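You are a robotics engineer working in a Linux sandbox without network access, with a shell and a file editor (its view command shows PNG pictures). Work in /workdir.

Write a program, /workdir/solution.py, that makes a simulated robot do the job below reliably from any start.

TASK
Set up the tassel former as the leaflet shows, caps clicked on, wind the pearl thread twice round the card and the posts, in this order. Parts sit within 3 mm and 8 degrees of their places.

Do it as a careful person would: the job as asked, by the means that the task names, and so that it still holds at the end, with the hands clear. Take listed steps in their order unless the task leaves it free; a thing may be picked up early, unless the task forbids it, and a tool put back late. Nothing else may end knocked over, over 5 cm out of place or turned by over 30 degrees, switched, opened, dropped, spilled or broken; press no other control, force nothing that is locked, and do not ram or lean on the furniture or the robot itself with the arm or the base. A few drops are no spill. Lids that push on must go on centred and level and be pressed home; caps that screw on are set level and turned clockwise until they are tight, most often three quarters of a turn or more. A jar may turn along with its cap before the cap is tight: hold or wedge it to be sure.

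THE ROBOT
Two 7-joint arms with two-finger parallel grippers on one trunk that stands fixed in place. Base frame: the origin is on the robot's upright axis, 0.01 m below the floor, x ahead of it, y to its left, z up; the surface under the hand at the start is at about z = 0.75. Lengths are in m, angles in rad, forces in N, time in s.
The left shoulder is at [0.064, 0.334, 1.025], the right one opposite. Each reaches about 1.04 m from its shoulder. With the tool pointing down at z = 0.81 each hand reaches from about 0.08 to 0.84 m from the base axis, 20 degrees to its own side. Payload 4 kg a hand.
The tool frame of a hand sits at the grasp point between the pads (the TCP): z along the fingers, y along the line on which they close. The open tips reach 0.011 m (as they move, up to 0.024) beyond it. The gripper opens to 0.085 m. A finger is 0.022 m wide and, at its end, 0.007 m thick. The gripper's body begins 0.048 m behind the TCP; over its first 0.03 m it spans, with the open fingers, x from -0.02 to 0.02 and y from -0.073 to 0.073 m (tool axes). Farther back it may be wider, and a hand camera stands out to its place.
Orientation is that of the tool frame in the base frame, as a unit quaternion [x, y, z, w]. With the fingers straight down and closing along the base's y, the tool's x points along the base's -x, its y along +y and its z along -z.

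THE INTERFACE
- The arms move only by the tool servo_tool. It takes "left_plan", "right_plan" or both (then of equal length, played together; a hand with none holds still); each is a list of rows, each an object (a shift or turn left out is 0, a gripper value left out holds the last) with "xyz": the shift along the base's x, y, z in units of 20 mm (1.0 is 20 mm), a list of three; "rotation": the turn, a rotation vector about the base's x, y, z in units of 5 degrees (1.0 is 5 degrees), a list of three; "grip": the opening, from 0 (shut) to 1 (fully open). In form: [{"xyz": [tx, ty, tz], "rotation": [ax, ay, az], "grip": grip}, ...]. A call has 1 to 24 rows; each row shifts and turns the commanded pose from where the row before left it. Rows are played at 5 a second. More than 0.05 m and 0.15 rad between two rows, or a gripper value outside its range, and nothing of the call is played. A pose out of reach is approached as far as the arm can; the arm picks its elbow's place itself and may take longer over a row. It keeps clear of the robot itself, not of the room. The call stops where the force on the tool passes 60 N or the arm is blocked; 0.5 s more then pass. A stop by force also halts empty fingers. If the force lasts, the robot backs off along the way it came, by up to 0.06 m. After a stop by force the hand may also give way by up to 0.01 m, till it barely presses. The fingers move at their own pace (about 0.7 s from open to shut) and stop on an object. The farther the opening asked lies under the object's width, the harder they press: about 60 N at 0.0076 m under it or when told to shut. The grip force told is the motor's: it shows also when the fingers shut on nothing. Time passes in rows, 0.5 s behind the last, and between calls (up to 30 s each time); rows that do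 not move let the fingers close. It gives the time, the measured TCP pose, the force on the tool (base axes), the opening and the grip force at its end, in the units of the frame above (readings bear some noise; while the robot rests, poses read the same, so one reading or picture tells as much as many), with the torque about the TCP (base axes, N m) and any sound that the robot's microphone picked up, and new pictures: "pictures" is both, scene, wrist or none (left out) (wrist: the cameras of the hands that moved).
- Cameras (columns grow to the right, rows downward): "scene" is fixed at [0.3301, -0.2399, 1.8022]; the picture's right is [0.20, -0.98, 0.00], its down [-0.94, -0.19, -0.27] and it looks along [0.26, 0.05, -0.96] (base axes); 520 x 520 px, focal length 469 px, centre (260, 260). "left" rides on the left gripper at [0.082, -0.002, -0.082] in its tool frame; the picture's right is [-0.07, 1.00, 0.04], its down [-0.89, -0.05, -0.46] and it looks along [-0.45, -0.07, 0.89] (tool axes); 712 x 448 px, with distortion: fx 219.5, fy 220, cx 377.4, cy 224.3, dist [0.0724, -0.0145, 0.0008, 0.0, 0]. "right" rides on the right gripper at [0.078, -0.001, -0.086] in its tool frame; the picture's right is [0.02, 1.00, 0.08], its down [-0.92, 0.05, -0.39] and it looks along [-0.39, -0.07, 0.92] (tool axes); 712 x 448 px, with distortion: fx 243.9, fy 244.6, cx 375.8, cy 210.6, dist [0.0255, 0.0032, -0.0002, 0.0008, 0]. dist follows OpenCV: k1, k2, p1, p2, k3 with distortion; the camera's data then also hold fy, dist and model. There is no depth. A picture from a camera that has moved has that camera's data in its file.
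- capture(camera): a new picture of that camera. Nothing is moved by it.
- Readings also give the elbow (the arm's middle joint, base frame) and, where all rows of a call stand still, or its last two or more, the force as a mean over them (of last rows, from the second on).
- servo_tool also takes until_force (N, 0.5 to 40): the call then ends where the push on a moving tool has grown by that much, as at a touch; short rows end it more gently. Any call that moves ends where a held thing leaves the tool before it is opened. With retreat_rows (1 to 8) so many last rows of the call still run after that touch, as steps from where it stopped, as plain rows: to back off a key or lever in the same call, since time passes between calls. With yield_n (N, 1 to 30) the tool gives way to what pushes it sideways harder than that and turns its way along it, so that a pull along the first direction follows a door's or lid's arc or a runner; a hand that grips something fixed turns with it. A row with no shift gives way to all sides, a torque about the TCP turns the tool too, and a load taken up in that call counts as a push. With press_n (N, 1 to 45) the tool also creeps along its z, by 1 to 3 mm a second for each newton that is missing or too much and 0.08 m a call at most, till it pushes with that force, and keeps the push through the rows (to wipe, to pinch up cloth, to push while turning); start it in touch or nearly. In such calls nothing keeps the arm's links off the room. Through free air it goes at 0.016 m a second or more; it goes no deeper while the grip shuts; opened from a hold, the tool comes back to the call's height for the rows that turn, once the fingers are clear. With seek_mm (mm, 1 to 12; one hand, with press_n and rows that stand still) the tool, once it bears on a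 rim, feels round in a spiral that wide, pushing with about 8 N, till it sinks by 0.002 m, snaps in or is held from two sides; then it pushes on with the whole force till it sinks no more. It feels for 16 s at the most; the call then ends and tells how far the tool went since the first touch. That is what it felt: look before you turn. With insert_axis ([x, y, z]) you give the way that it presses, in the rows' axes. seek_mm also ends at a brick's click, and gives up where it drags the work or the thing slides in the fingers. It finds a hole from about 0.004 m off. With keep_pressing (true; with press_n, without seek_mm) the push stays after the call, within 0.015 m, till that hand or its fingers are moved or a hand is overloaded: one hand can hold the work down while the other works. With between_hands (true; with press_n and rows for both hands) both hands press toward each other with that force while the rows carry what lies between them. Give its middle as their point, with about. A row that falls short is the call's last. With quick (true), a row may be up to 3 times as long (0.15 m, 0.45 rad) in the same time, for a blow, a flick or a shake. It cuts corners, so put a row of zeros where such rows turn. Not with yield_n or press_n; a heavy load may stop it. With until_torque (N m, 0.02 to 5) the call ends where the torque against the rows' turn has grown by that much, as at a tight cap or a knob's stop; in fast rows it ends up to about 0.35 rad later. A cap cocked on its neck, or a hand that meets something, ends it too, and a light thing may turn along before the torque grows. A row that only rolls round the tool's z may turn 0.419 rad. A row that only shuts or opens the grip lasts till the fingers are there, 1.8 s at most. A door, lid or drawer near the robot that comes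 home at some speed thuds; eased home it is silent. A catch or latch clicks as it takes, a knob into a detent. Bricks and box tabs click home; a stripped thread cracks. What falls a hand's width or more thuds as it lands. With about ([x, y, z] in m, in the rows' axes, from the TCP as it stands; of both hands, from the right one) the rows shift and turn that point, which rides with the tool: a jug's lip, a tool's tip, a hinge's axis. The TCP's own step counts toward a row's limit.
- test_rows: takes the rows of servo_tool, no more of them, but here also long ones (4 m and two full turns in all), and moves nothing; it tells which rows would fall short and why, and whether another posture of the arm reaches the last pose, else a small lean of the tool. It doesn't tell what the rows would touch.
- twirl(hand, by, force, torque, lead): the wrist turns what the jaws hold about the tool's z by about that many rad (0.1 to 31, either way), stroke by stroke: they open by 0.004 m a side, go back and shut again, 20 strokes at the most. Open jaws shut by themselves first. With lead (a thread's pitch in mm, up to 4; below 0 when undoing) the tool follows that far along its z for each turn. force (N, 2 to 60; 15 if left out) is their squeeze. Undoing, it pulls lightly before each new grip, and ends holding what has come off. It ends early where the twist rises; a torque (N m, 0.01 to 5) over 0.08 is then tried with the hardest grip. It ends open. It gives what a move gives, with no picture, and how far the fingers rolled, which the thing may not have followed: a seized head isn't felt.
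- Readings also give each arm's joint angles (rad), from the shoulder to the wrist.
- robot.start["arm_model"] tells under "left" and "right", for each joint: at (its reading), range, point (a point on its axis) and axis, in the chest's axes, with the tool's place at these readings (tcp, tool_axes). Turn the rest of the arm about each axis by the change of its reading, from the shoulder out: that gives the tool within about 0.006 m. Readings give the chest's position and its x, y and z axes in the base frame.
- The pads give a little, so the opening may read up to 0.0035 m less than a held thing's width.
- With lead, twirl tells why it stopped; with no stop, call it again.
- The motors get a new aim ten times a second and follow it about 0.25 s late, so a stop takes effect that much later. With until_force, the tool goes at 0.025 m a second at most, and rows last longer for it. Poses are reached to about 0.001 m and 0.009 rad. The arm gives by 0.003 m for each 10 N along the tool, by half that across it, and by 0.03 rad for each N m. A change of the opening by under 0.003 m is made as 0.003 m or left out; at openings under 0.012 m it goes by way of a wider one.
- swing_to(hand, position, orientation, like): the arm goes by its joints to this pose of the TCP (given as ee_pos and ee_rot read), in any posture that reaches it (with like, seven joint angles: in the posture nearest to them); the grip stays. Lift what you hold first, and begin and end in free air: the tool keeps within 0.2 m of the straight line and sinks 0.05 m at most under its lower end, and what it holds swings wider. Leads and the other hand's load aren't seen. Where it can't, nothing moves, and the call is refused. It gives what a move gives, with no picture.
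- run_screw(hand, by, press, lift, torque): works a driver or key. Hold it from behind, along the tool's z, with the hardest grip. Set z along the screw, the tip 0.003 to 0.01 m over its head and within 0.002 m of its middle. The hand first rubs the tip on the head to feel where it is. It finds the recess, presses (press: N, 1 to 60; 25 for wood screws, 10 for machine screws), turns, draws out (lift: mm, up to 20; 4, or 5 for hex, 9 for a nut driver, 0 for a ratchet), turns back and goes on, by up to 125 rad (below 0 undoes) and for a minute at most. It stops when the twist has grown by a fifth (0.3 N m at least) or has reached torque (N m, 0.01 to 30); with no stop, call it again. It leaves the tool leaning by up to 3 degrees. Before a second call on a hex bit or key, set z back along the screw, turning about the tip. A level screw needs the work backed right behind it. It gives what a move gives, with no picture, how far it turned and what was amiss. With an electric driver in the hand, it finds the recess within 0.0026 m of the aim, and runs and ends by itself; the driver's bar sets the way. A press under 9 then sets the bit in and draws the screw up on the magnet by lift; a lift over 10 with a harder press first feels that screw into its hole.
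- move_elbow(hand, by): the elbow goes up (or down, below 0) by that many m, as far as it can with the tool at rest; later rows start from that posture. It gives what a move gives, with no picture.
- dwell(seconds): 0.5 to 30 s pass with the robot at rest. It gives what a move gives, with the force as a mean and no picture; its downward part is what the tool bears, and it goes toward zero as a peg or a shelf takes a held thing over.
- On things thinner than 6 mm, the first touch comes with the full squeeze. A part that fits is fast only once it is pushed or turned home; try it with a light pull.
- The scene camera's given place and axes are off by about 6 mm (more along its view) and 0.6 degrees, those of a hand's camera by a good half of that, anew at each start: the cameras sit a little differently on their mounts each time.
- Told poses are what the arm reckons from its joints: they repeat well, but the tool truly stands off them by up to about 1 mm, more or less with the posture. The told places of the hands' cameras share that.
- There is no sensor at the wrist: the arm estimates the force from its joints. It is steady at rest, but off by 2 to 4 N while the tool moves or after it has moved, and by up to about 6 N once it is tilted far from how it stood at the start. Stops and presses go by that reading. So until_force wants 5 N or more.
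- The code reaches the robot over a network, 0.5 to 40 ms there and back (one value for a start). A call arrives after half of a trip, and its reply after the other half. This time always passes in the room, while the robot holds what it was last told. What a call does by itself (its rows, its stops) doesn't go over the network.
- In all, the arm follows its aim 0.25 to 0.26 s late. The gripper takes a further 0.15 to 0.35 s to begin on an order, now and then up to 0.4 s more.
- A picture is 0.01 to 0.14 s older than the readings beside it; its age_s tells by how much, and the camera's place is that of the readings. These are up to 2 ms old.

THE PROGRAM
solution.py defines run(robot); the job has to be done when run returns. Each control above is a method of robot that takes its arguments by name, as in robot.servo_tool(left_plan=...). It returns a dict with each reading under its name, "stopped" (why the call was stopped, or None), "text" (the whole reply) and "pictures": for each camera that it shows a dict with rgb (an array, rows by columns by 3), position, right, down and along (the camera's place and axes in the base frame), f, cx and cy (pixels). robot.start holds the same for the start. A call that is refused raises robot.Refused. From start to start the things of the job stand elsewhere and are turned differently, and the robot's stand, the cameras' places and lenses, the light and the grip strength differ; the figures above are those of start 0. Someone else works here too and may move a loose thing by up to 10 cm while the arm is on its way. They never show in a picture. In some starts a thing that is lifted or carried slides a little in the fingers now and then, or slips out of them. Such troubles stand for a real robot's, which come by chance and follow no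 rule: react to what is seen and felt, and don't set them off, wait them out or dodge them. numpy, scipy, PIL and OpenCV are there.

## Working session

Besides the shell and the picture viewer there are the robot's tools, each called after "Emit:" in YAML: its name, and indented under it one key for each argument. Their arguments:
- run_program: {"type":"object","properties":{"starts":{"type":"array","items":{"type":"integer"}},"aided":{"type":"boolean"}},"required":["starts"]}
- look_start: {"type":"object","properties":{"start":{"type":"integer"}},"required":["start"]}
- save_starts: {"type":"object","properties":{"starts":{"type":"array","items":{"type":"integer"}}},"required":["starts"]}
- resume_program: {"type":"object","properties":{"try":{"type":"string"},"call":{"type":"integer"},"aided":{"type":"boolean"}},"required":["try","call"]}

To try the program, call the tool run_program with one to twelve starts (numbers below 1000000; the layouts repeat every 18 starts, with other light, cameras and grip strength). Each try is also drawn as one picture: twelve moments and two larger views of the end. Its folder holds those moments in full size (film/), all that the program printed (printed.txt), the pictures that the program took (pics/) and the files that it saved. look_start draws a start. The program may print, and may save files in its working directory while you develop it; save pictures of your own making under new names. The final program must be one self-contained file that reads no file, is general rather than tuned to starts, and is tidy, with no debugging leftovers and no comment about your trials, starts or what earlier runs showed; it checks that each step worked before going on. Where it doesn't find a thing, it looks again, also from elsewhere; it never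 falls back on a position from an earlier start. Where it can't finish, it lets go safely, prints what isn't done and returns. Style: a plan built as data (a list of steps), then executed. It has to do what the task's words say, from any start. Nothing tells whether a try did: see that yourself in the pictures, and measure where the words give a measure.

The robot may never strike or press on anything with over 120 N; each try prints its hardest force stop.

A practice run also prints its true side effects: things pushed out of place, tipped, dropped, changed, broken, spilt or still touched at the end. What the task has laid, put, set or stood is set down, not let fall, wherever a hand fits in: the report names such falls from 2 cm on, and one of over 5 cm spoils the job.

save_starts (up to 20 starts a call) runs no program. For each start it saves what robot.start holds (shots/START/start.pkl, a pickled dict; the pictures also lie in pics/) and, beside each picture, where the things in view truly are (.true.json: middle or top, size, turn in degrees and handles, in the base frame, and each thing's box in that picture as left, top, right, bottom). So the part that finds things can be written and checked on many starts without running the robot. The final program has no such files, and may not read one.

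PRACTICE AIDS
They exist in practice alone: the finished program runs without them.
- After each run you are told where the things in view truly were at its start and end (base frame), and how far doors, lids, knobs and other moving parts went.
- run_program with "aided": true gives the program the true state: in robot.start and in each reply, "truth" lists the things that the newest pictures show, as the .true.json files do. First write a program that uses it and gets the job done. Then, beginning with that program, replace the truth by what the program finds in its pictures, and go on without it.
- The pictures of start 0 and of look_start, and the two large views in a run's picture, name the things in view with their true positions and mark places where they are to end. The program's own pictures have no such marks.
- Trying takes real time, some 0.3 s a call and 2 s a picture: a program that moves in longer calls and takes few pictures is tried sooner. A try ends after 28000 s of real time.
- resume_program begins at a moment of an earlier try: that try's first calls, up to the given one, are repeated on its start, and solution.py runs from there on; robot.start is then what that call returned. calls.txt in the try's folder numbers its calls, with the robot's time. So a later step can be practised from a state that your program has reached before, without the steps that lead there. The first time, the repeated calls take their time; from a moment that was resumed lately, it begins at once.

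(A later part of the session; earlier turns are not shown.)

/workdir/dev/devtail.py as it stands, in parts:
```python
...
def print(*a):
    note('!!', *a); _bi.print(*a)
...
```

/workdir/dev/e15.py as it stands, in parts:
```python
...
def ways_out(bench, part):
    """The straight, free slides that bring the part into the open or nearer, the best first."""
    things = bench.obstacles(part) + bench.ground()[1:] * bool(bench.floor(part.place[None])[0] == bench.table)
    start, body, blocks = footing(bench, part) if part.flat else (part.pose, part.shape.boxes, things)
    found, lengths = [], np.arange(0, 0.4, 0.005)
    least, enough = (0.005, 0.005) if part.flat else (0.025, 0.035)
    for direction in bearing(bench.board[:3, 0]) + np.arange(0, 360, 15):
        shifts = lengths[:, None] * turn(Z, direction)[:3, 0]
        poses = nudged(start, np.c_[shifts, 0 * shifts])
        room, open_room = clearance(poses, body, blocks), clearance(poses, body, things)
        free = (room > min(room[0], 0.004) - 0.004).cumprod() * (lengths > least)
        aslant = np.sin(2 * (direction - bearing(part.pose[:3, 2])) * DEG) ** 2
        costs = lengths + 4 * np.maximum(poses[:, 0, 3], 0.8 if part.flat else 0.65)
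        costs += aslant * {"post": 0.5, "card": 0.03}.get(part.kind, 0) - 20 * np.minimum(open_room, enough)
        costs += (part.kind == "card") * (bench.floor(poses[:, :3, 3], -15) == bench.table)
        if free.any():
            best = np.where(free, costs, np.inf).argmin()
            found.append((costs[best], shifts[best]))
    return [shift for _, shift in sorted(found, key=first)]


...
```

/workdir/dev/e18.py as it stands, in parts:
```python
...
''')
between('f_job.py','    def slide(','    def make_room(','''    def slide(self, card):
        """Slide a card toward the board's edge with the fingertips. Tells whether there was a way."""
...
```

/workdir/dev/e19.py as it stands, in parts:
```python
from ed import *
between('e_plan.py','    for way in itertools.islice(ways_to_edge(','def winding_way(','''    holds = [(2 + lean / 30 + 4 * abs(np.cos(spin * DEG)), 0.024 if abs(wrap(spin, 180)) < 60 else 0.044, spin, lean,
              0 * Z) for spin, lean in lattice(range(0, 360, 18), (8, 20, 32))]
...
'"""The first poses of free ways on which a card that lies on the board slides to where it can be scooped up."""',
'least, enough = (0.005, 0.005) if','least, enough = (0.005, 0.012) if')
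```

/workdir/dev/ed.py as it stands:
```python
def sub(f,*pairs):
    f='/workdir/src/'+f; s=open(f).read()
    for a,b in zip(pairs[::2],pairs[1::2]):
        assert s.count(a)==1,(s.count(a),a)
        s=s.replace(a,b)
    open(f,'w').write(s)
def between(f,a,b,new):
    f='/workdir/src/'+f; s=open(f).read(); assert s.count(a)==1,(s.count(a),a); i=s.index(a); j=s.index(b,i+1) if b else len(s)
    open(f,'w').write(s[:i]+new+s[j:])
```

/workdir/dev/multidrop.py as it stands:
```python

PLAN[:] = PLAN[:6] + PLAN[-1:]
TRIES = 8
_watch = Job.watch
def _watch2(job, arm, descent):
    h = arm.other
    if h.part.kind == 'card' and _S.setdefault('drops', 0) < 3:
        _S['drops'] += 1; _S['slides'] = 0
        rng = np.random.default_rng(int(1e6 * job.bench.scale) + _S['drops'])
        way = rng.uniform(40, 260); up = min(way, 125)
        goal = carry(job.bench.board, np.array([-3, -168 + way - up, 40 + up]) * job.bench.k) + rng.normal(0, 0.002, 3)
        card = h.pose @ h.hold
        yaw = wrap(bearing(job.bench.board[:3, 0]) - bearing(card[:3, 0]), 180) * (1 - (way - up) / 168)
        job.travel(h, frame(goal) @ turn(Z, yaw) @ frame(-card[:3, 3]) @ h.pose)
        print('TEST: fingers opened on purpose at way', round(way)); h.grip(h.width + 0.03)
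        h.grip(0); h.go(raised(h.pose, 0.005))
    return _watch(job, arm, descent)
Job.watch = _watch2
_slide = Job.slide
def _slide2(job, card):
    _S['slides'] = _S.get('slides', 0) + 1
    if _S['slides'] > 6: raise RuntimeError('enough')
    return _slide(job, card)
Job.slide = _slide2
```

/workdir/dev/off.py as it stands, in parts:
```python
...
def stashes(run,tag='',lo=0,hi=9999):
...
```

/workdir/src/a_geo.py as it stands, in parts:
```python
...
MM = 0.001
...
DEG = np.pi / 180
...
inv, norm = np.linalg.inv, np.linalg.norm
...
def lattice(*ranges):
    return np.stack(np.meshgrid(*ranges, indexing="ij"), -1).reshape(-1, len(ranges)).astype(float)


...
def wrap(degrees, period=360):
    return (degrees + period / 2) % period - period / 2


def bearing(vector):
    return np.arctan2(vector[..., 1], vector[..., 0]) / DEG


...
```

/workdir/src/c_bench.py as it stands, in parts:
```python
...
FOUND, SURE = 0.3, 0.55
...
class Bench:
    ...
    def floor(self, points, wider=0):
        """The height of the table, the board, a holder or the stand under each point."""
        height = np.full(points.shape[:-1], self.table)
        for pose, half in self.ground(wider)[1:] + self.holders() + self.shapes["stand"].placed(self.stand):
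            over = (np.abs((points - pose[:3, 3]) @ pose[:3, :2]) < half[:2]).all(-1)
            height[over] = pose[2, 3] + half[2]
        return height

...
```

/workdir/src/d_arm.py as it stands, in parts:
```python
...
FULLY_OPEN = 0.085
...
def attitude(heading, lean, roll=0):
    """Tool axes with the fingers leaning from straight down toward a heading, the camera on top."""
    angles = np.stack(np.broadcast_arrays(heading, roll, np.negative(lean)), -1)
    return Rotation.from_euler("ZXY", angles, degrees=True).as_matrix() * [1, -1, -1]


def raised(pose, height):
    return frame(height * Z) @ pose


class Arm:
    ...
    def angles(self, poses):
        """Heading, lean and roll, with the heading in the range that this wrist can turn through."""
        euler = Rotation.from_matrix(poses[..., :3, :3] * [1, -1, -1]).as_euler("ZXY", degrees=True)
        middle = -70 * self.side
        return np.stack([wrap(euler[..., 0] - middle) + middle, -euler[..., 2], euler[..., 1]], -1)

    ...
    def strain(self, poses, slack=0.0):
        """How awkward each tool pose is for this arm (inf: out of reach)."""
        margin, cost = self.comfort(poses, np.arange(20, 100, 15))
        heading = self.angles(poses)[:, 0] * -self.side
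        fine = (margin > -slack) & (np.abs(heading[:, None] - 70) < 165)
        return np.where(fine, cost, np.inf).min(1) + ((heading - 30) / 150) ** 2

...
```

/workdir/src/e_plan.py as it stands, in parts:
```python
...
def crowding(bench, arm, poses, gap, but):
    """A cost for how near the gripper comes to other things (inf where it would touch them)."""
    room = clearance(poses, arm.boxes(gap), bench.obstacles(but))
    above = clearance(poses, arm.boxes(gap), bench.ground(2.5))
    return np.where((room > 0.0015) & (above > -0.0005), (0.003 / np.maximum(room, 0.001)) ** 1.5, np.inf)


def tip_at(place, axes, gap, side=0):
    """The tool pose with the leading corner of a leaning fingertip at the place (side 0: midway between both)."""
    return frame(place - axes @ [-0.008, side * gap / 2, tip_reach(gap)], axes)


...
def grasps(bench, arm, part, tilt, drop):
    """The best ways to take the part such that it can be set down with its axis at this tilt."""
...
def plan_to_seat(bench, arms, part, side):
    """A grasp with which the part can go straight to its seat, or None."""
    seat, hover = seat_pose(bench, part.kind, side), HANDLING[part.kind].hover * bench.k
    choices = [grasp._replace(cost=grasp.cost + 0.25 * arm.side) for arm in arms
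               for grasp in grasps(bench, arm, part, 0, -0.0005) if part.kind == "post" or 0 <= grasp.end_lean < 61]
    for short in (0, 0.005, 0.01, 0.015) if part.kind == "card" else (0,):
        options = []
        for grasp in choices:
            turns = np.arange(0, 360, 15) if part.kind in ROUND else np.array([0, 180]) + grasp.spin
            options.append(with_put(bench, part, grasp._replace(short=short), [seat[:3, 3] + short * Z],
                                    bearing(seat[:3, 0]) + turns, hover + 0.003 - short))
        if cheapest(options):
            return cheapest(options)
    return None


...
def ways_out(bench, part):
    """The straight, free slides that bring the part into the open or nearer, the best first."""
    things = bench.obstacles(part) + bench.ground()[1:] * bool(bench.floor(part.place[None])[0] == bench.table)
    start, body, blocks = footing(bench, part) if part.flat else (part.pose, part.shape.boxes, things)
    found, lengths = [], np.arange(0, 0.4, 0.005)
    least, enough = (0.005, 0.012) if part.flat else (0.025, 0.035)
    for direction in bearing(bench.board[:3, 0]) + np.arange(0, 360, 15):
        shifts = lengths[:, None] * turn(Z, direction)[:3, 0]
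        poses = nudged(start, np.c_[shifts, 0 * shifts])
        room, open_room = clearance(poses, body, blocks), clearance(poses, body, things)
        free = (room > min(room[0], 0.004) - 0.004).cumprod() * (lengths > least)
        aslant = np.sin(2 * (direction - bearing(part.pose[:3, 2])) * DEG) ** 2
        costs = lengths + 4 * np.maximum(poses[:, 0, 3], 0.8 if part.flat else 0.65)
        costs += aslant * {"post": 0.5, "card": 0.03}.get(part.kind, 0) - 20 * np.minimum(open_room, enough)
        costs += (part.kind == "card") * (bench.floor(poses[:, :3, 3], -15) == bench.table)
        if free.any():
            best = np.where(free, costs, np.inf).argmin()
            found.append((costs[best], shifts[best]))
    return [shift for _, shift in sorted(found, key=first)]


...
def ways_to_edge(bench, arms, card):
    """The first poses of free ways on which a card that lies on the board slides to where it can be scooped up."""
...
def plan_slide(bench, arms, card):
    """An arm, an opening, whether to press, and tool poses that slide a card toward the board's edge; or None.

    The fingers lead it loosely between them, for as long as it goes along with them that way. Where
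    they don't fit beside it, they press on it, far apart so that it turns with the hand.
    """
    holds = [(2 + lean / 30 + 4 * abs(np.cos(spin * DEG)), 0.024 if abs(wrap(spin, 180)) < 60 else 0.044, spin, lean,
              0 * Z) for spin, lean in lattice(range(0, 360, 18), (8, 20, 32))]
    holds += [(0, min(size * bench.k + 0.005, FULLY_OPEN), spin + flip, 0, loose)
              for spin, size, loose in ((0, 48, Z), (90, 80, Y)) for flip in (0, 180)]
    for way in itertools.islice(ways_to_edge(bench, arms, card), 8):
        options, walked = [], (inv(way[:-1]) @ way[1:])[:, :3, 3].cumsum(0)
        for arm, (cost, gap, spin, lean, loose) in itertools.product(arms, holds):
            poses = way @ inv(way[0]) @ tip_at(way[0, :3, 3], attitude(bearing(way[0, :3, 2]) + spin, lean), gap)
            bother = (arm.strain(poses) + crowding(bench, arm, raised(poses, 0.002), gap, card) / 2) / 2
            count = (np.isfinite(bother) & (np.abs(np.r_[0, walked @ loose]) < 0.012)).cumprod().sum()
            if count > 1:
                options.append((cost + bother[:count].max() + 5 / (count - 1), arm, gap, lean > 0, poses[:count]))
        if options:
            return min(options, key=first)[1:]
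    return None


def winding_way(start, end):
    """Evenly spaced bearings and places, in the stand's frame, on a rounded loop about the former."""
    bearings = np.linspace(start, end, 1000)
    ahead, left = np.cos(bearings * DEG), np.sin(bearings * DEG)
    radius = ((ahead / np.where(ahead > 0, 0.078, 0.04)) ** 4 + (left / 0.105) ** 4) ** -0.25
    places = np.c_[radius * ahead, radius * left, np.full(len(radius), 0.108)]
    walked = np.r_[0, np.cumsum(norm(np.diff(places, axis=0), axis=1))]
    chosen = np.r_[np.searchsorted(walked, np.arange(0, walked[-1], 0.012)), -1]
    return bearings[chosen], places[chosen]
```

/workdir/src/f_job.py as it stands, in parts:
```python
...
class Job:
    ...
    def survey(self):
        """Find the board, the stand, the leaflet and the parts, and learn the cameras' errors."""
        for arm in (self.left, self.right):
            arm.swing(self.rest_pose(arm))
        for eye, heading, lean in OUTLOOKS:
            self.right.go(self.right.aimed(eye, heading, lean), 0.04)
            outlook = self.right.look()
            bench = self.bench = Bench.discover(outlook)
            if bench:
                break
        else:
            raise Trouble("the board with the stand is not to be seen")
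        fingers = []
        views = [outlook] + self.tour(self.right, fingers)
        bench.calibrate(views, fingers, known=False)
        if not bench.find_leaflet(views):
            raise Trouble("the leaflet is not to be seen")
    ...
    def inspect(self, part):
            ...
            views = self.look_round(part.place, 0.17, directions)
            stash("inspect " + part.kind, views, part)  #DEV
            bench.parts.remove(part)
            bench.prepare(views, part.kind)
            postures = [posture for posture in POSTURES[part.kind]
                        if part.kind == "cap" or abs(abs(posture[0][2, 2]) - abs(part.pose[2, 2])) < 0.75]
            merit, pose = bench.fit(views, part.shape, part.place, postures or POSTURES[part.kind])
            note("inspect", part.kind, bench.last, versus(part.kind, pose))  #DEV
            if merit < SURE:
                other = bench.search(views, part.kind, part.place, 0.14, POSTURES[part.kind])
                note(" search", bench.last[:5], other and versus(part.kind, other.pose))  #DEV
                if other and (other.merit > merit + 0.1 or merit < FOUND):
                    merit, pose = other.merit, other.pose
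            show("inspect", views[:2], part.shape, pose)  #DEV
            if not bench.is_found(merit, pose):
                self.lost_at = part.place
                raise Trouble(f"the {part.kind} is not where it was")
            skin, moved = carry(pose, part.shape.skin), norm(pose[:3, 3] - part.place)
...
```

View /workdir/v/a.png

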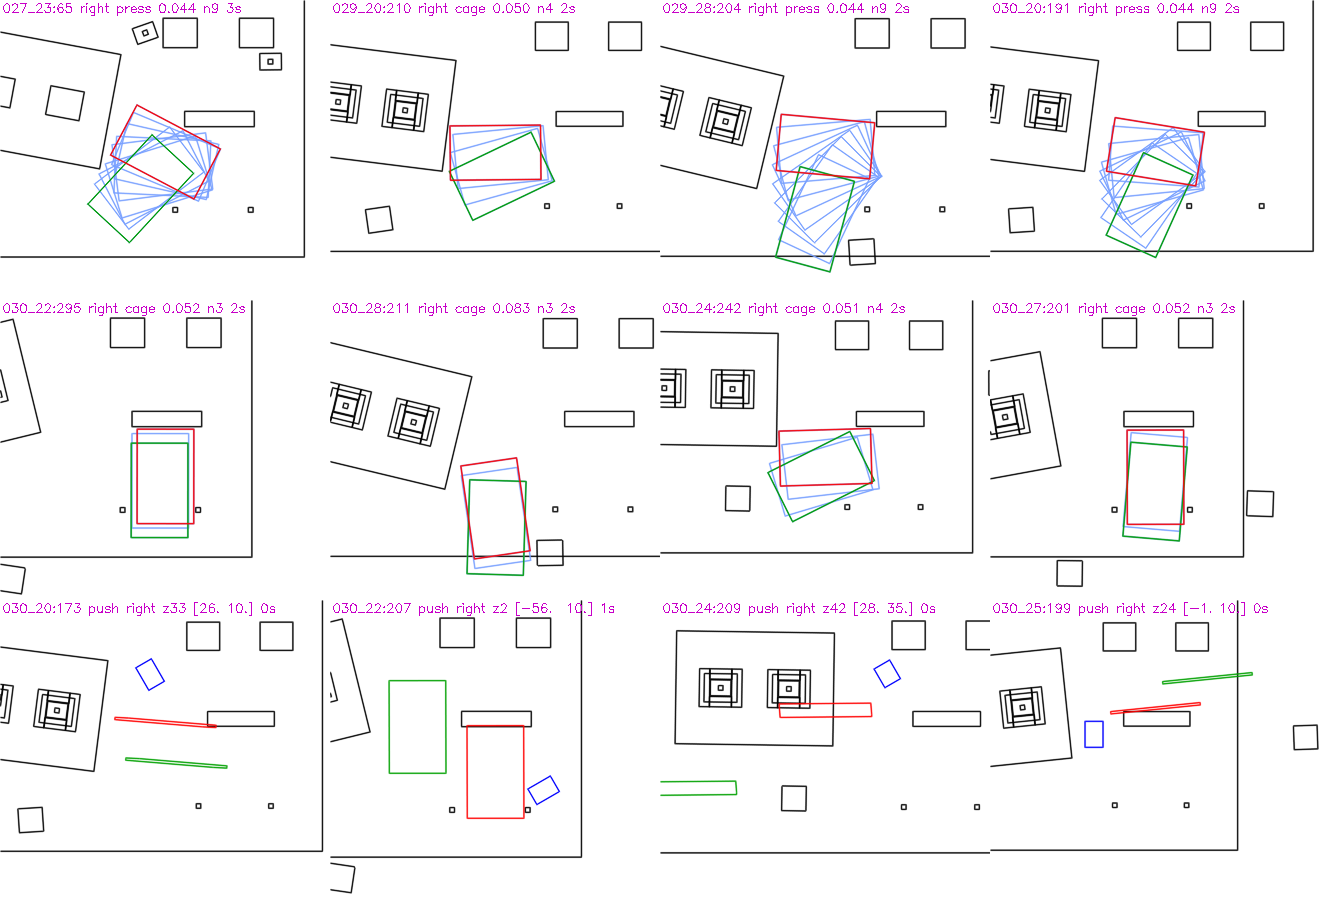

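```bash
cd /workdir/dev; cat > e20.py <<'EOF'
from ed import *
between('e_plan.py','    holds = [(2 + lean','def winding_way(','''    chance = np.random.default_rng(card.misses)
    holds = [(3 * chance.random() + 1 + lean / 30 + 4 * abs(np.cos(spin * DEG)),
              0.024 if abs(wrap(spin, 180)) < 60 else 0.044, spin, lean, 0 * Z)
             for spin, lean in lattice(range(0, 360, 18), (8, 20, 32))]
    holds += [(0, min(size * bench.k + 0.005, FULLY_OPEN), spin + flip, 0, loose)
              for spin, size, loose in ((0, 48, Z), (90, 80, Y)) for flip in (0, 180)]
    for way in itertools.islice(ways_to_edge(bench, arms, card), 8):
        options, walked = [], inv(way[0]) @ way
        for arm, (cost, gap, spin, lean, loose) in itertools.product(arms, holds):
            poses = way @ inv(way[0]) @ tip_at(way[0, :3, 3], attitude(bearing(way[0, :3, 2]) + spin, lean), gap)
            bother = (arm.strain(poses) + crowding(bench, arm, raised(poses, 0.002), gap, card) / 2) / 2
            last = (np.isfinite(bother) & (np.abs(walked[:, :3, 3] @ loose) < 0.012)).cumprod().sum() - 1
            gain = norm(walked[last, :3, 3] * (1 - loose)) + 0.03 * norm(walked[last, :3, 2] - Z)
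            if last > 0:
                options.append((cost + bother[:last + 1].max() + 0.03 / (gain + MM), arm, gap, lean > 0,
                                poses[:last + 1]))
        if options:
            return min(options, key=first)[1:]
    return None


''')
sub('e_plan.py','least, enough = (0.005, 0.012) if','least, enough = (0.005, 0.005) if',
'''    choices = [grasp._replace(cost=grasp.cost + 0.25 * arm.side) for arm in arms
               for grasp in grasps(bench, arm, part, 0, -0.0005) if part.kind == "post" or 0 <= grasp.end_lean < 61]
''','''    least_lean = -30 if part.kind == "card" and not part.upright else 0
    choices = [grasp._replace(cost=grasp.cost + 0.25 * arm.side)
               for arm in arms for grasp in grasps(bench, arm, part, 0, -0.0005)
               if part.kind == "post" or least_lean <= grasp.end_lean < 61]
''')
EOF
python3 e20.py; sed -n 22,40p ../src/c_bench.py; cat > t80.py <<'EOF'
from off import *
for a in sys.argv[1:]:
    run,n=a.split(':'); n=int(n)
    for s,job,V,o in stashes(run,'plan card',n,n):
        b=job.bench; g=plan_to_seat(b,job.arms,o,0)
        print(a,[[round(x.end_lean) for x in grasps(b,arm,o,0,-.0005)] for arm in job.arms], g and (g.arm.name,g.cost,g.arm.angles(g.pick),g.end_lean,g.short))
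        if o.flat:
            f=plan_slide(b,job.arms,o); print('   ',f and (f[0].name,f[1],f[2],len(f[3])))
EOF
python3 t80.py 030_20:173 030_24:209 030_25:199 027_23:65 029_20:210 029_28:204 030_20:191 030_22:295 030_28:211 030_24:242 030_27:201 030_20:237 030_22:316 030_28:231 030_27:290
```

```text
class Part:
    def __init__(self, kind, shape, pose, merit=0):
        self.kind, self.shape, self.pose, self.merit = kind, shape, pose, merit
        self.seat, self.misses, self.laid = None, 0, False

    @property
    def place(self):
        return self.pose[:3, 3]

    @property
    def upright(self):
        return self.pose[2, 2] > 0.9

    @property
    def flat(self):
        return self.kind == "card" and abs(self.pose[2, 0]) > 0.55

030_20:173 [[], []] None
030_24:209 [[-34, -39, -44, -49, -34, 64, -39, 69, 74, -44, 79, -49, 64, 69, 74, 79], []] None
030_25:199 [[], []] None
027_23:65 [[], []] None
    ('right', 0.044, np.True_, 9)
029_20:210 [[], []] None
    ('right', np.float64(0.050296846622962424), False, 4)
029_28:204 [[], []] None
    ('right', 0.044, np.True_, 9)
030_20:191 [[], []] None
    ('right', 0.044, np.True_, 9)
030_22:295 [[], []] None
    ('right', 0.044, np.True_, 7)
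030_28:211 [[], []] None
    ('right', np.float64(0.08324215079619798), False, 3)
030_24:242 [[], []] None
    ('right', np.float64(0.050796453642751954), False, 4)
030_27:201 [[], []] None
    ('right', 0.044, np.True_, 7)
030_20:237 [[29], [15, 22, 29, 36, 43]] ('left', np.float64(3.3421559543727994), array([-100.38,   -0.  ,   90.  ]), 29, 0)
    ('left', np.float64(0.08044440714439839), False, 3)
030_22:316 [[15, 22, 29, 36], [15, 22, 29, 36]] ('left', np.float64(3.289677423333073), array([-115.15,   -0.  ,   90.  ]), 29, 0)
    ('right', np.float64(0.05222583865400489), False, 2)
030_28:231 [[], [15, 22, 29, 36]] ('left', np.float64(3.7349327588973296), array([-113.76,   -0.  ,   90.  ]), 29, 0)
    ('right', np.float64(0.05194529047771878), False, 2)
030_27:290 [[22, 29, 36], [15, 22, 29, 36, 43]] ('left', np.float64(3.3050158896058184), array([-116.96,   -0.  ,   90.  ]), 29, 0)
    ('right', np.float64(0.0835436177439711), False, 2)<sys>:0: UserWarning: Gimbal lock detected. Setting third angle to zero since it is not possible to uniquely determine all angles.
```

```bash
cd /workdir/dev; cat > e21.py <<'EOF'
from ed import *
sub('e_plan.py','''    least_lean = -30 if part.kind == "card" and not part.upright else 0
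    choices = [grasp._replace(cost=grasp.cost + 0.25 * arm.side)
               for arm in arms for grasp in grasps(bench, arm, part, 0, -0.0005)
               if part.kind == "post" or least_lean <= grasp.end_lean < 61]
''','''    choices = [grasp._replace(cost=grasp.cost + 0.25 * arm.side) for arm in arms
               for grasp in grasps(bench, arm, part, 0, -0.0005) if part.kind == "post" or 0 <= grasp.end_lean < 61]
''','''    least, enough = (0.005, 0.005) if part.flat else (0.025, 0.035)
''','''    least, enough = 0.005 if part.flat else 0.025, 0.005 if part.kind == "card" else 0.035
''','''        costs = lengths + 4 * np.maximum(poses[:, 0, 3], 0.8 if part.flat else 0.65)
        costs += aslant * {"post": 0.5, "card": 0.03}.get(part.kind, 0) - 20 * np.minimum(open_room, enough)
        costs += (part.kind == "card") * (bench.floor(poses[:, :3, 3], -15) == bench.table)
''','''        costs = lengths - 20 * np.minimum(open_room, enough)
        if part.kind == "card":
            costs += 0.03 * aslant + 0.7 * shifts[:, 0] + (bench.floor(poses[:, :3, 3], -15) == bench.table)
        else:
            costs += 0.5 * aslant * (part.kind == "post") + 4 * np.maximum(poses[:, 0, 3], 0.65)
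''')
sub('f_job.py','''        bench = self.bench
        for _ in range(8):''','''        bench = self.bench
        for _ in range(10):''')
EOF
python3 e21.py; sed -i 's/> 6: raise/> 9: raise/' multidrop.py; python3 t76.py 030_20:173 030_22:207 030_24:209 030_25:199 029_25:204 029_28:317 029_28:464 030_24:228; python3 build.py multidrop.py; sed -n '/def rested/,/def search/p' ../src/c_bench.py
```

```text
    def rested(self, shape, poses):
        """The poses lowered onto what is under them, and tipped where the shape would tip."""
        arms = carry(poses, shape.skin) - poses[:, None, :3, 3]
        slopes = np.r_[[[0, 0]], [[s * np.cos(t), s * np.sin(t)] for s in (0.1, 0.2, 0.3, 0.42)
                                  for t in np.arange(12) * np.pi / 6]]
        needed = (self.floor(carry(poses, 0.92 * shape.skin)) - arms[..., 2])[..., None] - arms[..., :2] @ slopes.T
        heights = needed.max(1)
        best = (heights + 0.002 * norm(slopes, axis=1)).argmin(1)
        out = poses.copy()
        tips = Rotation.from_rotvec(np.c_[slopes[best, 1], -slopes[best, 0], 0 * best]).as_matrix()
        out[:, :3, :3], out[:, 2, 3] = tips @ poses[:, :3, :3], heights[np.arange(len(best)), best]
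        return out

    def prepare(self, views, kind, but=None):
        """Make the pictures ready for a search for this kind of part."""
        colour = self.shapes[kind].colour
        alike = [box for part in self.parts if part is not but and part.shape.colour == colour for box in part.boxes]
        if colour == "wood":
            alike += self.holders() + self.shapes["stand"].placed(self.stand)[1:]
            alike += [self.on_board((side * 116, 0, -5), (3.7, 240, 5)) for side in (-1, 1)]
            alike += [self.on_board((0, side * 236, -5), (120, 3.7, 5)) for side in (-1, 1)]
        for view in views:
            view.expect(colour, self.solids(but), alike, self.ground()[1:])

    def spots(self, views, shape, posture, middle, reach):
        """Places near middle where the pictures agree on the colour at the height of such a part."""
        cell = 0.003
        ticks = span(reach, cell)
        plane = lattice(ticks, ticks, [0]) + middle * [1, 1, 0]
        plane[:, 2] = np.minimum(self.floor(plane), self.board[2, 3] + 15 * self.k)
        size = np.ptp(carry(posture, shape.skin), axis=0)
        layers = []
        for level in (0.45, 0.8) if size[2] > 0.06 else (0.75,):
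            readings = [view.read(view.match, plane + level * size[2] * Z) for view in views]
            count = sum(seen for _, seen in readings)
            layers.append((sum(match * seen for match, seen in readings) - 0.2) / (count + 0.5))
        plan = np.clip(np.min(layers, 0) + 0.3, 0, 1).reshape(len(ticks), -1) ** 2
        wide = ndimage.grey_opening(ndimage.grey_closing(plan, 4), int((min(size[:2]) + 0.03) / cell))
        plan = np.maximum(plan - ndimage.grey_dilation(wide, 7), 0)
        blobs = ndimage.gaussian_filter(plan, max(size[:2].mean() / 3, 0.006) / cell)
        peaks = np.flatnonzero((blobs == ndimage.maximum_filter(blobs, 9)) & (blobs > 0.008))
        return plane[peaks[np.argsort(-blobs.ravel()[peaks])]]

    def guesses(self, shape, place, posture, reach, step):
        """Poses in which the shape could rest near this place, and how far off each may be."""
        lie, period = posture
        size, ticks = np.ptp(carry(lie, shape.skin), axis=0), span(reach, step)
        poses = np.array([frame(place + shift) @ turn(Z, yaw) @ lie for shift in lattice(ticks, ticks, [0])
                          for yaw in np.arange(0, period, 30 if size[:2].max() < 0.03 else 12)])
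        if size[2] > 0.06:
            poses[:, 2, 3] = min(self.floor(place[None])[0], self.board[2, 3]) - shape.skin[:, 2].min()
            return poses, spread(2, 2, 0.7, 1.5, 1.5, 8)
        uneven = np.ptp(self.floor(carry(poses, shape.skin))) > 0
        tipping = (0.2 if uneven else 0.06) / size.max()
        return self.rested(shape, poses), spread(2, 2, 1, tipping, tipping, 6)

    def fit(self, views, shape, place, postures):
        """How well the pictures bear out the shape near this place, and its best pose."""
        def afloat(pose):
            return min(abs(carry(pose, shape.skin)[:, 2].min() - self.floor(pose[None, :3, 3])[0]), 0.005)

        results = []
        for posture in postures:
            poses, doubt = self.guesses(shape, place, posture, 0.007, 0.0035)
            pose = refine(views, shape, climb(views, shape, poses, doubt), doubt / 2)
            if posture[1] > 1:
                turned = nudged(pose, np.arange(0, posture[1], 15)[:, None] * spread(0, 0, 0, 0, 0, 1))
                pose = refine(views, shape, climb(views, shape, turned, doubt / 3), doubt / 2)
            if shape is self.shapes["post"] and pose[2, 2] < 0.9:
                either_way = np.array([pose, pose @ turn(X, 180)])
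                pose = either_way[support(views, self.shapes["pin"], either_way).argmax()]
            results.append((support(views, shape, pose[None])[0], pose))
        self.last = [round(r[0], 2) for r in results]  #DEV
        return max(results, key=lambda result: result[0] - 30 * afloat(result[1]) * (shape.colour == "red"))

    def search(self, views, kind, middle, reach, postures):
```

View /workdir/v/a.png

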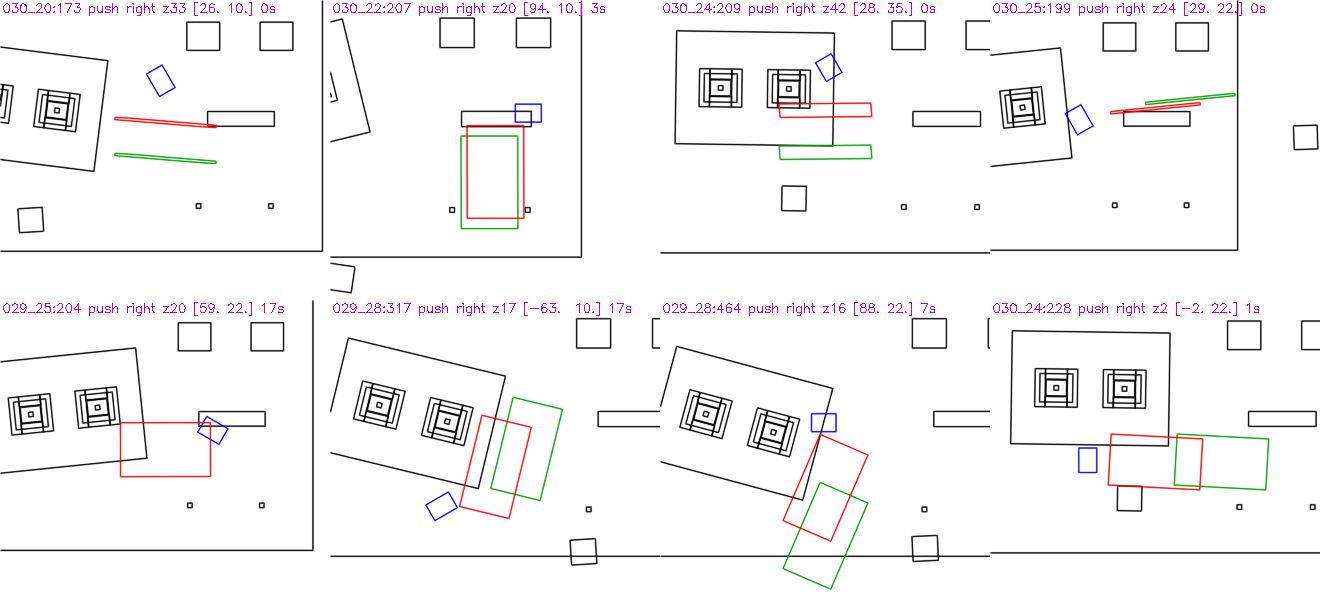

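```bash
cd /workdir/dev; cat > e22.py <<'EOF'
from ed import *
sub('e_plan.py','''    found, lengths = [], np.arange(0, 0.4, 0.005)
''','''    found, lengths, chance = [], np.arange(0, 0.4, 0.005), np.random.default_rng(part.misses)
''','found.append((costs[best], shifts[best]))','found.append((costs[best] + 0.02 * min(part.misses, 3) * chance.random(), shifts[best]))')
sub('f_job.py','''            if merit < SURE:
                other''','''            if merit < SURE or part.flat:
                other''')
EOF
python3 e22.py; python3 build.py multidrop.py
```

```text
(no output)
```

Emit:
run_program:
  starts: [20,22,24,27,28]
  aided: true

```text
start 20: the program ran to its end; ended at 1401 s after 555 calls; force stops 0; side effects: none; picture: runs/031_start20/film.png
truly, at the start (base frame, m): grooved post middle [0.673, -0.264, 0.8], turned 86.0 degrees; post collar middle [0.58, 0.04, 0.749], turned 84.0 degrees; grooved post middle [0.669, -0.325, 0.8], turned 86.0 degrees; post collar middle [0.487, -0.022, 0.739], turned -68.0 degrees; laminate former card middle [0.602, -0.29, 0.781], turned -94.0 degrees; red post cap middle [0.531, -0.11, 0.751], turned 33.0 degrees; red post cap middle [0.525, -0.412, 0.742], turned 81.0 degrees; pearl thread middle [0.761, 0.244, 0.737]; card top [0.631, -0.083, 0.817], turned 79.0 degrees; yellow thumb nut middle [0.722, -0.345, 1.39], turned 86.0 degrees; yellow thumb nut middle [0.726, -0.286, 1.39], turned 86.0 degrees; yellow thumb nut middle [0.718, -0.405, 1.39], turned 86.0 degrees; winding stand middle [0.625, -0.11, 0.76], turned -101.0 degrees; maroon winding board middle [0.616, -0.133, 0.747], turned -94.0 degrees; teal end bead middle [0.657, 0.332, 0.743], turned 125.0 degrees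; twister crank middle [0.734, -0.164, 1.401], turned -94.0 degrees
truly, at the end (base frame, m): grooved post middle [0.62, -0.138, 0.815], turned 79.0 degrees; post collar middle [0.619, -0.138, 0.783], turned 78.0 degrees; grooved post middle [0.631, -0.083, 0.815], turned 79.0 degrees; post collar middle [0.63, -0.083, 0.783], turned -101.0 degrees; laminate former card middle [0.625, -0.11, 0.826], turned 78.0 degrees; red post cap middle [0.53, -0.11, 0.751], turned 33.0 degrees; red post cap middle [0.525, -0.412, 0.742], turned 81.0 degrees; pearl thread middle [0.761, 0.244, 0.737]; card top [0.63, -0.083, 0.817], turned 79.0 degrees; teal end bead middle [0.657, 0.332, 0.743], turned 125.0 degrees; pink kurti middle [0.599, -0.666, 0.765], its own corners (two of the hem, then the upper outer ends) [[0.599, -0.586, 0.735], [0.603, -0.659, 0.735], [0.497, -0.708, 0.735], [0.679, -0.616, 0.735]], the middle of its top edge [0.57, -0.748, 0.739], 20% lying open; maroon winding board middle [0.616, -0.133, 0.747], turned -94.0 degrees
TEST: fingers opened on purpose at way 224
card in the grooves: the card slipped out of the fingers
TEST: fingers opened on purpose at way 192
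card in the grooves: the card slipped out of the fingers
TEST: fingers opened on purpose at way 174
card in the grooves: the card slipped out of the fingers
The former is set up and the thread is wound twice round it.

start 22: the program ran to its end; ended at 1823 s after 731 calls; force stops 0; side effects: none; picture: runs/031_start22/film.png
truly, at the start (base frame, m): grooved post middle [0.78, -0.223, 0.81], turned 94.0 degrees; post collar middle [0.668, 0.103, 0.756], turned 102.0 degrees; grooved post middle [0.763, -0.299, 0.81], turned 77.0 degrees; post collar middle [0.619, -0.188, 0.756], turned -172.0 degrees; laminate former card middle [0.71, -0.261, 0.79], turned -86.0 degrees; red post cap middle [0.568, -0.143, 0.749], turned -53.0 degrees; red post cap middle [0.638, -0.115, 0.759], turned -67.0 degrees; pearl thread middle [0.779, 0.268, 0.744]; card top [0.707, -0.051, 0.827], turned 108.0 degrees; teal end bead middle [0.671, 0.353, 0.75], turned 85.0 degrees; winding stand middle [0.716, -0.079, 0.768], turned -72.0 degrees; maroon winding board middle [0.701, -0.096, 0.754], turned -86.0 degrees
truly, at the end (base frame, m): grooved post middle [0.725, -0.106, 0.825], turned 108.0 degrees; post collar middle [0.725, -0.106, 0.792], turned 107.0 degrees; grooved post middle [0.707, -0.051, 0.825], turned 108.0 degrees; post collar middle [0.707, -0.05, 0.792], turned 108.0 degrees; laminate former card middle [0.716, -0.079, 0.837], turned -73.0 degrees; red post cap middle [0.568, -0.143, 0.749], turned -53.0 degrees; red post cap middle [0.638, -0.115, 0.759], turned -67.0 degrees; pearl thread middle [0.779, 0.268, 0.744]; card top [0.707, -0.051, 0.827], turned 108.0 degrees; teal end bead middle [0.671, 0.353, 0.75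], turned 85.0 degrees; pink kurti middle [0.761, -0.626, 0.772], its own corners (two of the hem, then the upper outer ends) [[0.751, -0.548, 0.742], [0.765, -0.619, 0.742], [0.667, -0.683, 0.741], [0.834, -0.566, 0.741]], the middle of its top edge [0.745, -0.712, 0.745], 20% lying open
TEST: fingers opened on purpose at way 89
card in the grooves: the card slipped out of the fingers
card in the grooves: the card does not come to lie as needed
card in the grooves: the card does not come to lie as needed
card in the grooves: there is no free way for the left hand
card in the grooves: there is no free way for the left hand
The former is set up and the thread is wound twice round it.

start 24: the program ran to its end; ended at 990 s after 397 calls; force stops 0; side effects: fm card was dropped, not set down; picture: runs/031_start24/film.png
truly, at the start (base frame, m): grooved post middle [0.704, -0.286, 0.806], turned 74.0 degrees; post collar middle [0.678, 0.093, 0.751], turned 139.0 degrees; grooved post middle [0.727, -0.344, 0.806], turned 89.0 degrees; post collar middle [0.53, -0.288, 0.75], turned -67.0 degrees; laminate former card middle [0.658, -0.312, 0.787], turned -91.0 degrees; red post cap middle [0.595, -0.183, 0.757], turned 62.0 degrees; red post cap middle [0.686, -0.405, 0.748], turned 171.0 degrees; pearl thread middle [0.726, 0.164, 0.743]; card top [0.688, -0.124, 0.823], turned 88.0 degrees; maroon winding board middle [0.665, -0.151, 0.752], turned -91.0 degrees; winding stand middle [0.687, -0.152, 0.766], turned -92.0 degrees; teal end bead middle [0.634, 0.253, 0.749], turned 129.0 degrees; pink kurti middle [0.671, -0.685, 0.771], its own corners (two of the hem, then the upper outer ends) [[0.668, -0.605, 0.741], [0.675, -0.678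, 0.74], [0.571, -0.732, 0.74], [0.749, -0.632, 0.74]], the middle of its top edge [0.646, -0.768, 0.744], 20% lying open
truly, at the end (base frame, m): grooved post middle [0.686, -0.18, 0.822], turned 88.0 degrees; post collar middle [0.686, -0.18, 0.789], turned 88.0 degrees; grooved post middle [0.688, -0.124, 0.822], turned 87.0 degrees; post collar middle [0.689, -0.124, 0.789], turned -93.0 degrees; laminate former card middle [0.67, -0.19, 0.801], turned 88.0 degrees; red post cap middle [0.595, -0.183, 0.757], turned 62.0 degrees; red post cap middle [0.686, -0.405, 0.748], turned 171.0 degrees; pearl thread middle [0.726, 0.164, 0.743]; card top [0.688, -0.124, 0.823], turned 88.0 degrees; teal end bead middle [0.634, 0.253, 0.749], turned 129.0 degrees; pink kurti middle [0.671, -0.685, 0.771], its own corners (two of the hem, then the upper outer ends) [[0.668, -0.605, 0.741], [0.675, -0.678, 0.74], [0.571, -0.732, 0.74], [0.749, -0.632, 0.74]], the middle of its top edge [0.646, -0.768, 0.744], 20% lying open; maroon winding board middle [0.665, -0.151, 0.752], turned -91.0 degrees; winding stand middle [0.687, -0.152, 0.766], turned -92.0 degrees
TEST: fingers opened on purpose at way 136
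card in the grooves: the card slipped out of the fingers
card in the grooves: the card is not where it was
card in the grooves: the card slipped out of the fingers
TEST: fingers opened on purpose at way 253
card in the grooves: the card slipped out of the fingers
card in the grooves: the card is not where it was
card in the grooves: the card is not where it was
card in the grooves: the card is not where it was
card in the grooves: the card is not where it was
Not done: card in the grooves

start 27: the program ran to its end; ended at 1534 s after 608 calls; force stops 0; side effects: none; picture: runs/031_start27/film.png
truly, at the start (base frame, m): grooved post middle [0.699, -0.367, 0.803], turned 92.0 degrees; post collar middle [0.573, 0.049, 0.74], turned 78.0 degrees; grooved post middle [0.701, -0.431, 0.803], turned 92.0 degrees; post collar middle [0.493, -0.194, 0.746], turned 8.0 degrees; laminate former card middle [0.628, -0.401, 0.783], turned -88.0 degrees; red post cap middle [0.561, -0.488, 0.743], turned 156.0 degrees; red post cap middle [0.498, -0.331, 0.743], turned -2.0 degrees; pearl thread middle [0.682, 0.109, 0.739]; card top [0.614, -0.216, 0.82], turned 102.0 degrees; teal end bead middle [0.533, 0.159, 0.742], turned 145.0 degrees
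truly, at the end (base frame, m): grooved post middle [0.626, -0.273, 0.819], turned 103.0 degrees; post collar middle [0.626, -0.273, 0.785], turned 103.0 degrees; grooved post middle [0.614, -0.216, 0.819], turned 102.0 degrees; post collar middle [0.614, -0.217, 0.785], turned -78.0 degrees; laminate former card middle [0.576, -0.398, 0.745], turned -80.0 degrees; red post cap middle [0.561, -0.488, 0.743], turned 156.0 degrees; red post cap middle [0.498, -0.331, 0.743], turned -2.0 degrees; pearl thread middle [0.682, 0.109, 0.739]; card top [0.614, -0.216, 0.82], turned 102.0 degrees; winding stand middle [0.62, -0.245, 0.762], turned -78.0 degrees; teal end bead middle [0.533, 0.159, 0.742], turned 145.0 degrees; maroon winding board middle [0.627, -0.236, 0.748], turned -88.0 degrees; pink kurti middle [0.661, -0.769, 0.766], its own corners (two of the hem, then the upper outer ends) [[0.654, -0.69, 0.736], [0.664, -0.762, 0.735], [0.564, -0.821, 0.735], [0.736, -0.712, 0.735]], the middle of its top edge [0.64, -0.853, 0.739], 20% lying open
TEST: fingers opened on purpose at way 88
card in the grooves: the card slipped out of the fingers
card in the grooves: the card is not where it was
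card in the grooves: the card does not come to lie as needed
card in the grooves: the fingers cannot get at the card
card in the grooves: the fingers cannot get at the card
card in the grooves: the card is not where it was
card in the grooves: the card is not where it was
card in the grooves: the card is not where it was
Not done: card in the grooves

start 28: the program ran to its end; ended at 1298 s after 538 calls; force stops 0; side effects: none; picture: runs/031_start28/film.png
truly, at the start (base frame, m): grooved post middle [0.674, -0.28, 0.818], turned 87.0 degrees; post collar middle [0.514, -0.087, 0.765], turned 91.0 degrees; grooved post middle [0.651, -0.337, 0.818], turned 85.0 degrees; post collar middle [0.532, -0.202, 0.765], turned 154.0 degrees; laminate former card middle [0.601, -0.308, 0.798], turned -93.0 degrees; red post cap middle [0.493, -0.262, 0.768], turned 125.0 degrees; red post cap middle [0.516, -0.411, 0.758], turned -171.0 degrees; pearl thread middle [0.733, 0.293, 0.755]; card top [0.624, -0.099, 0.835], turned 73.0 degrees; winding stand middle [0.615, -0.127, 0.777], turned -107.0 degrees; maroon winding board middle [0.613, -0.145, 0.763], turned -93.0 degrees; pink kurti middle [0.603, -0.678, 0.781], its own corners (two of the hem, then the upper outer ends) [[0.603, -0.599, 0.751], [0.607, -0.671, 0.751], [0.502, -0.722, 0.75], [0.683, -0.628, 0.75]], the middle of its top edge [0.576, -0.761, 0.754], 20% lying open
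truly, at the end (base frame, m): grooved post middle [0.625, -0.099, 0.833], turned 74.0 degrees; post collar middle [0.608, -0.154, 0.8], turned 73.0 degrees; grooved post middle [0.608, -0.154, 0.833], turned 74.0 degrees; post collar middle [0.625, -0.099, 0.8], turned 74.0 degrees; laminate former card middle [0.616, -0.126, 0.845], turned -106.0 degrees; red post cap middle [0.495, -0.263, 0.768], turned 126.0 degrees; red post cap middle [0.516, -0.411, 0.758], turned -171.0 degrees; pearl thread middle [0.733, 0.293, 0.755]; card top [0.625, -0.099, 0.835], turned 73.0 degrees; pink kurti middle [0.603, -0.678, 0.781], its own corners (two of the hem, then the upper outer ends) [[0.603, -0.599, 0.751], [0.607, -0.671, 0.751], [0.502, -0.722, 0.75], [0.683, -0.628, 0.75]], the middle of its top edge [0.576, -0.761, 0.754], 20% lying open; teal end bead middle [0.703, 0.358, 0.759], turned 114.0 degrees; maroon winding board middle [0.615, -0.145, 0.763], turned -93.0 degrees; winding stand middle [0.617, -0.127, 0.777], turned -107.0 degrees
card in the grooves: the card slipped out of the fingers
TEST: fingers opened on purpose at way 251
card in the grooves: the card slipped out of the fingers
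TEST: fingers opened on purpose at way 189
card in the grooves: the card slipped out of the fingers
TEST: fingers opened on purpose at way 245
card in the grooves: the card slipped out of the fingers
The former is set up and the thread is wound twice round it.
```

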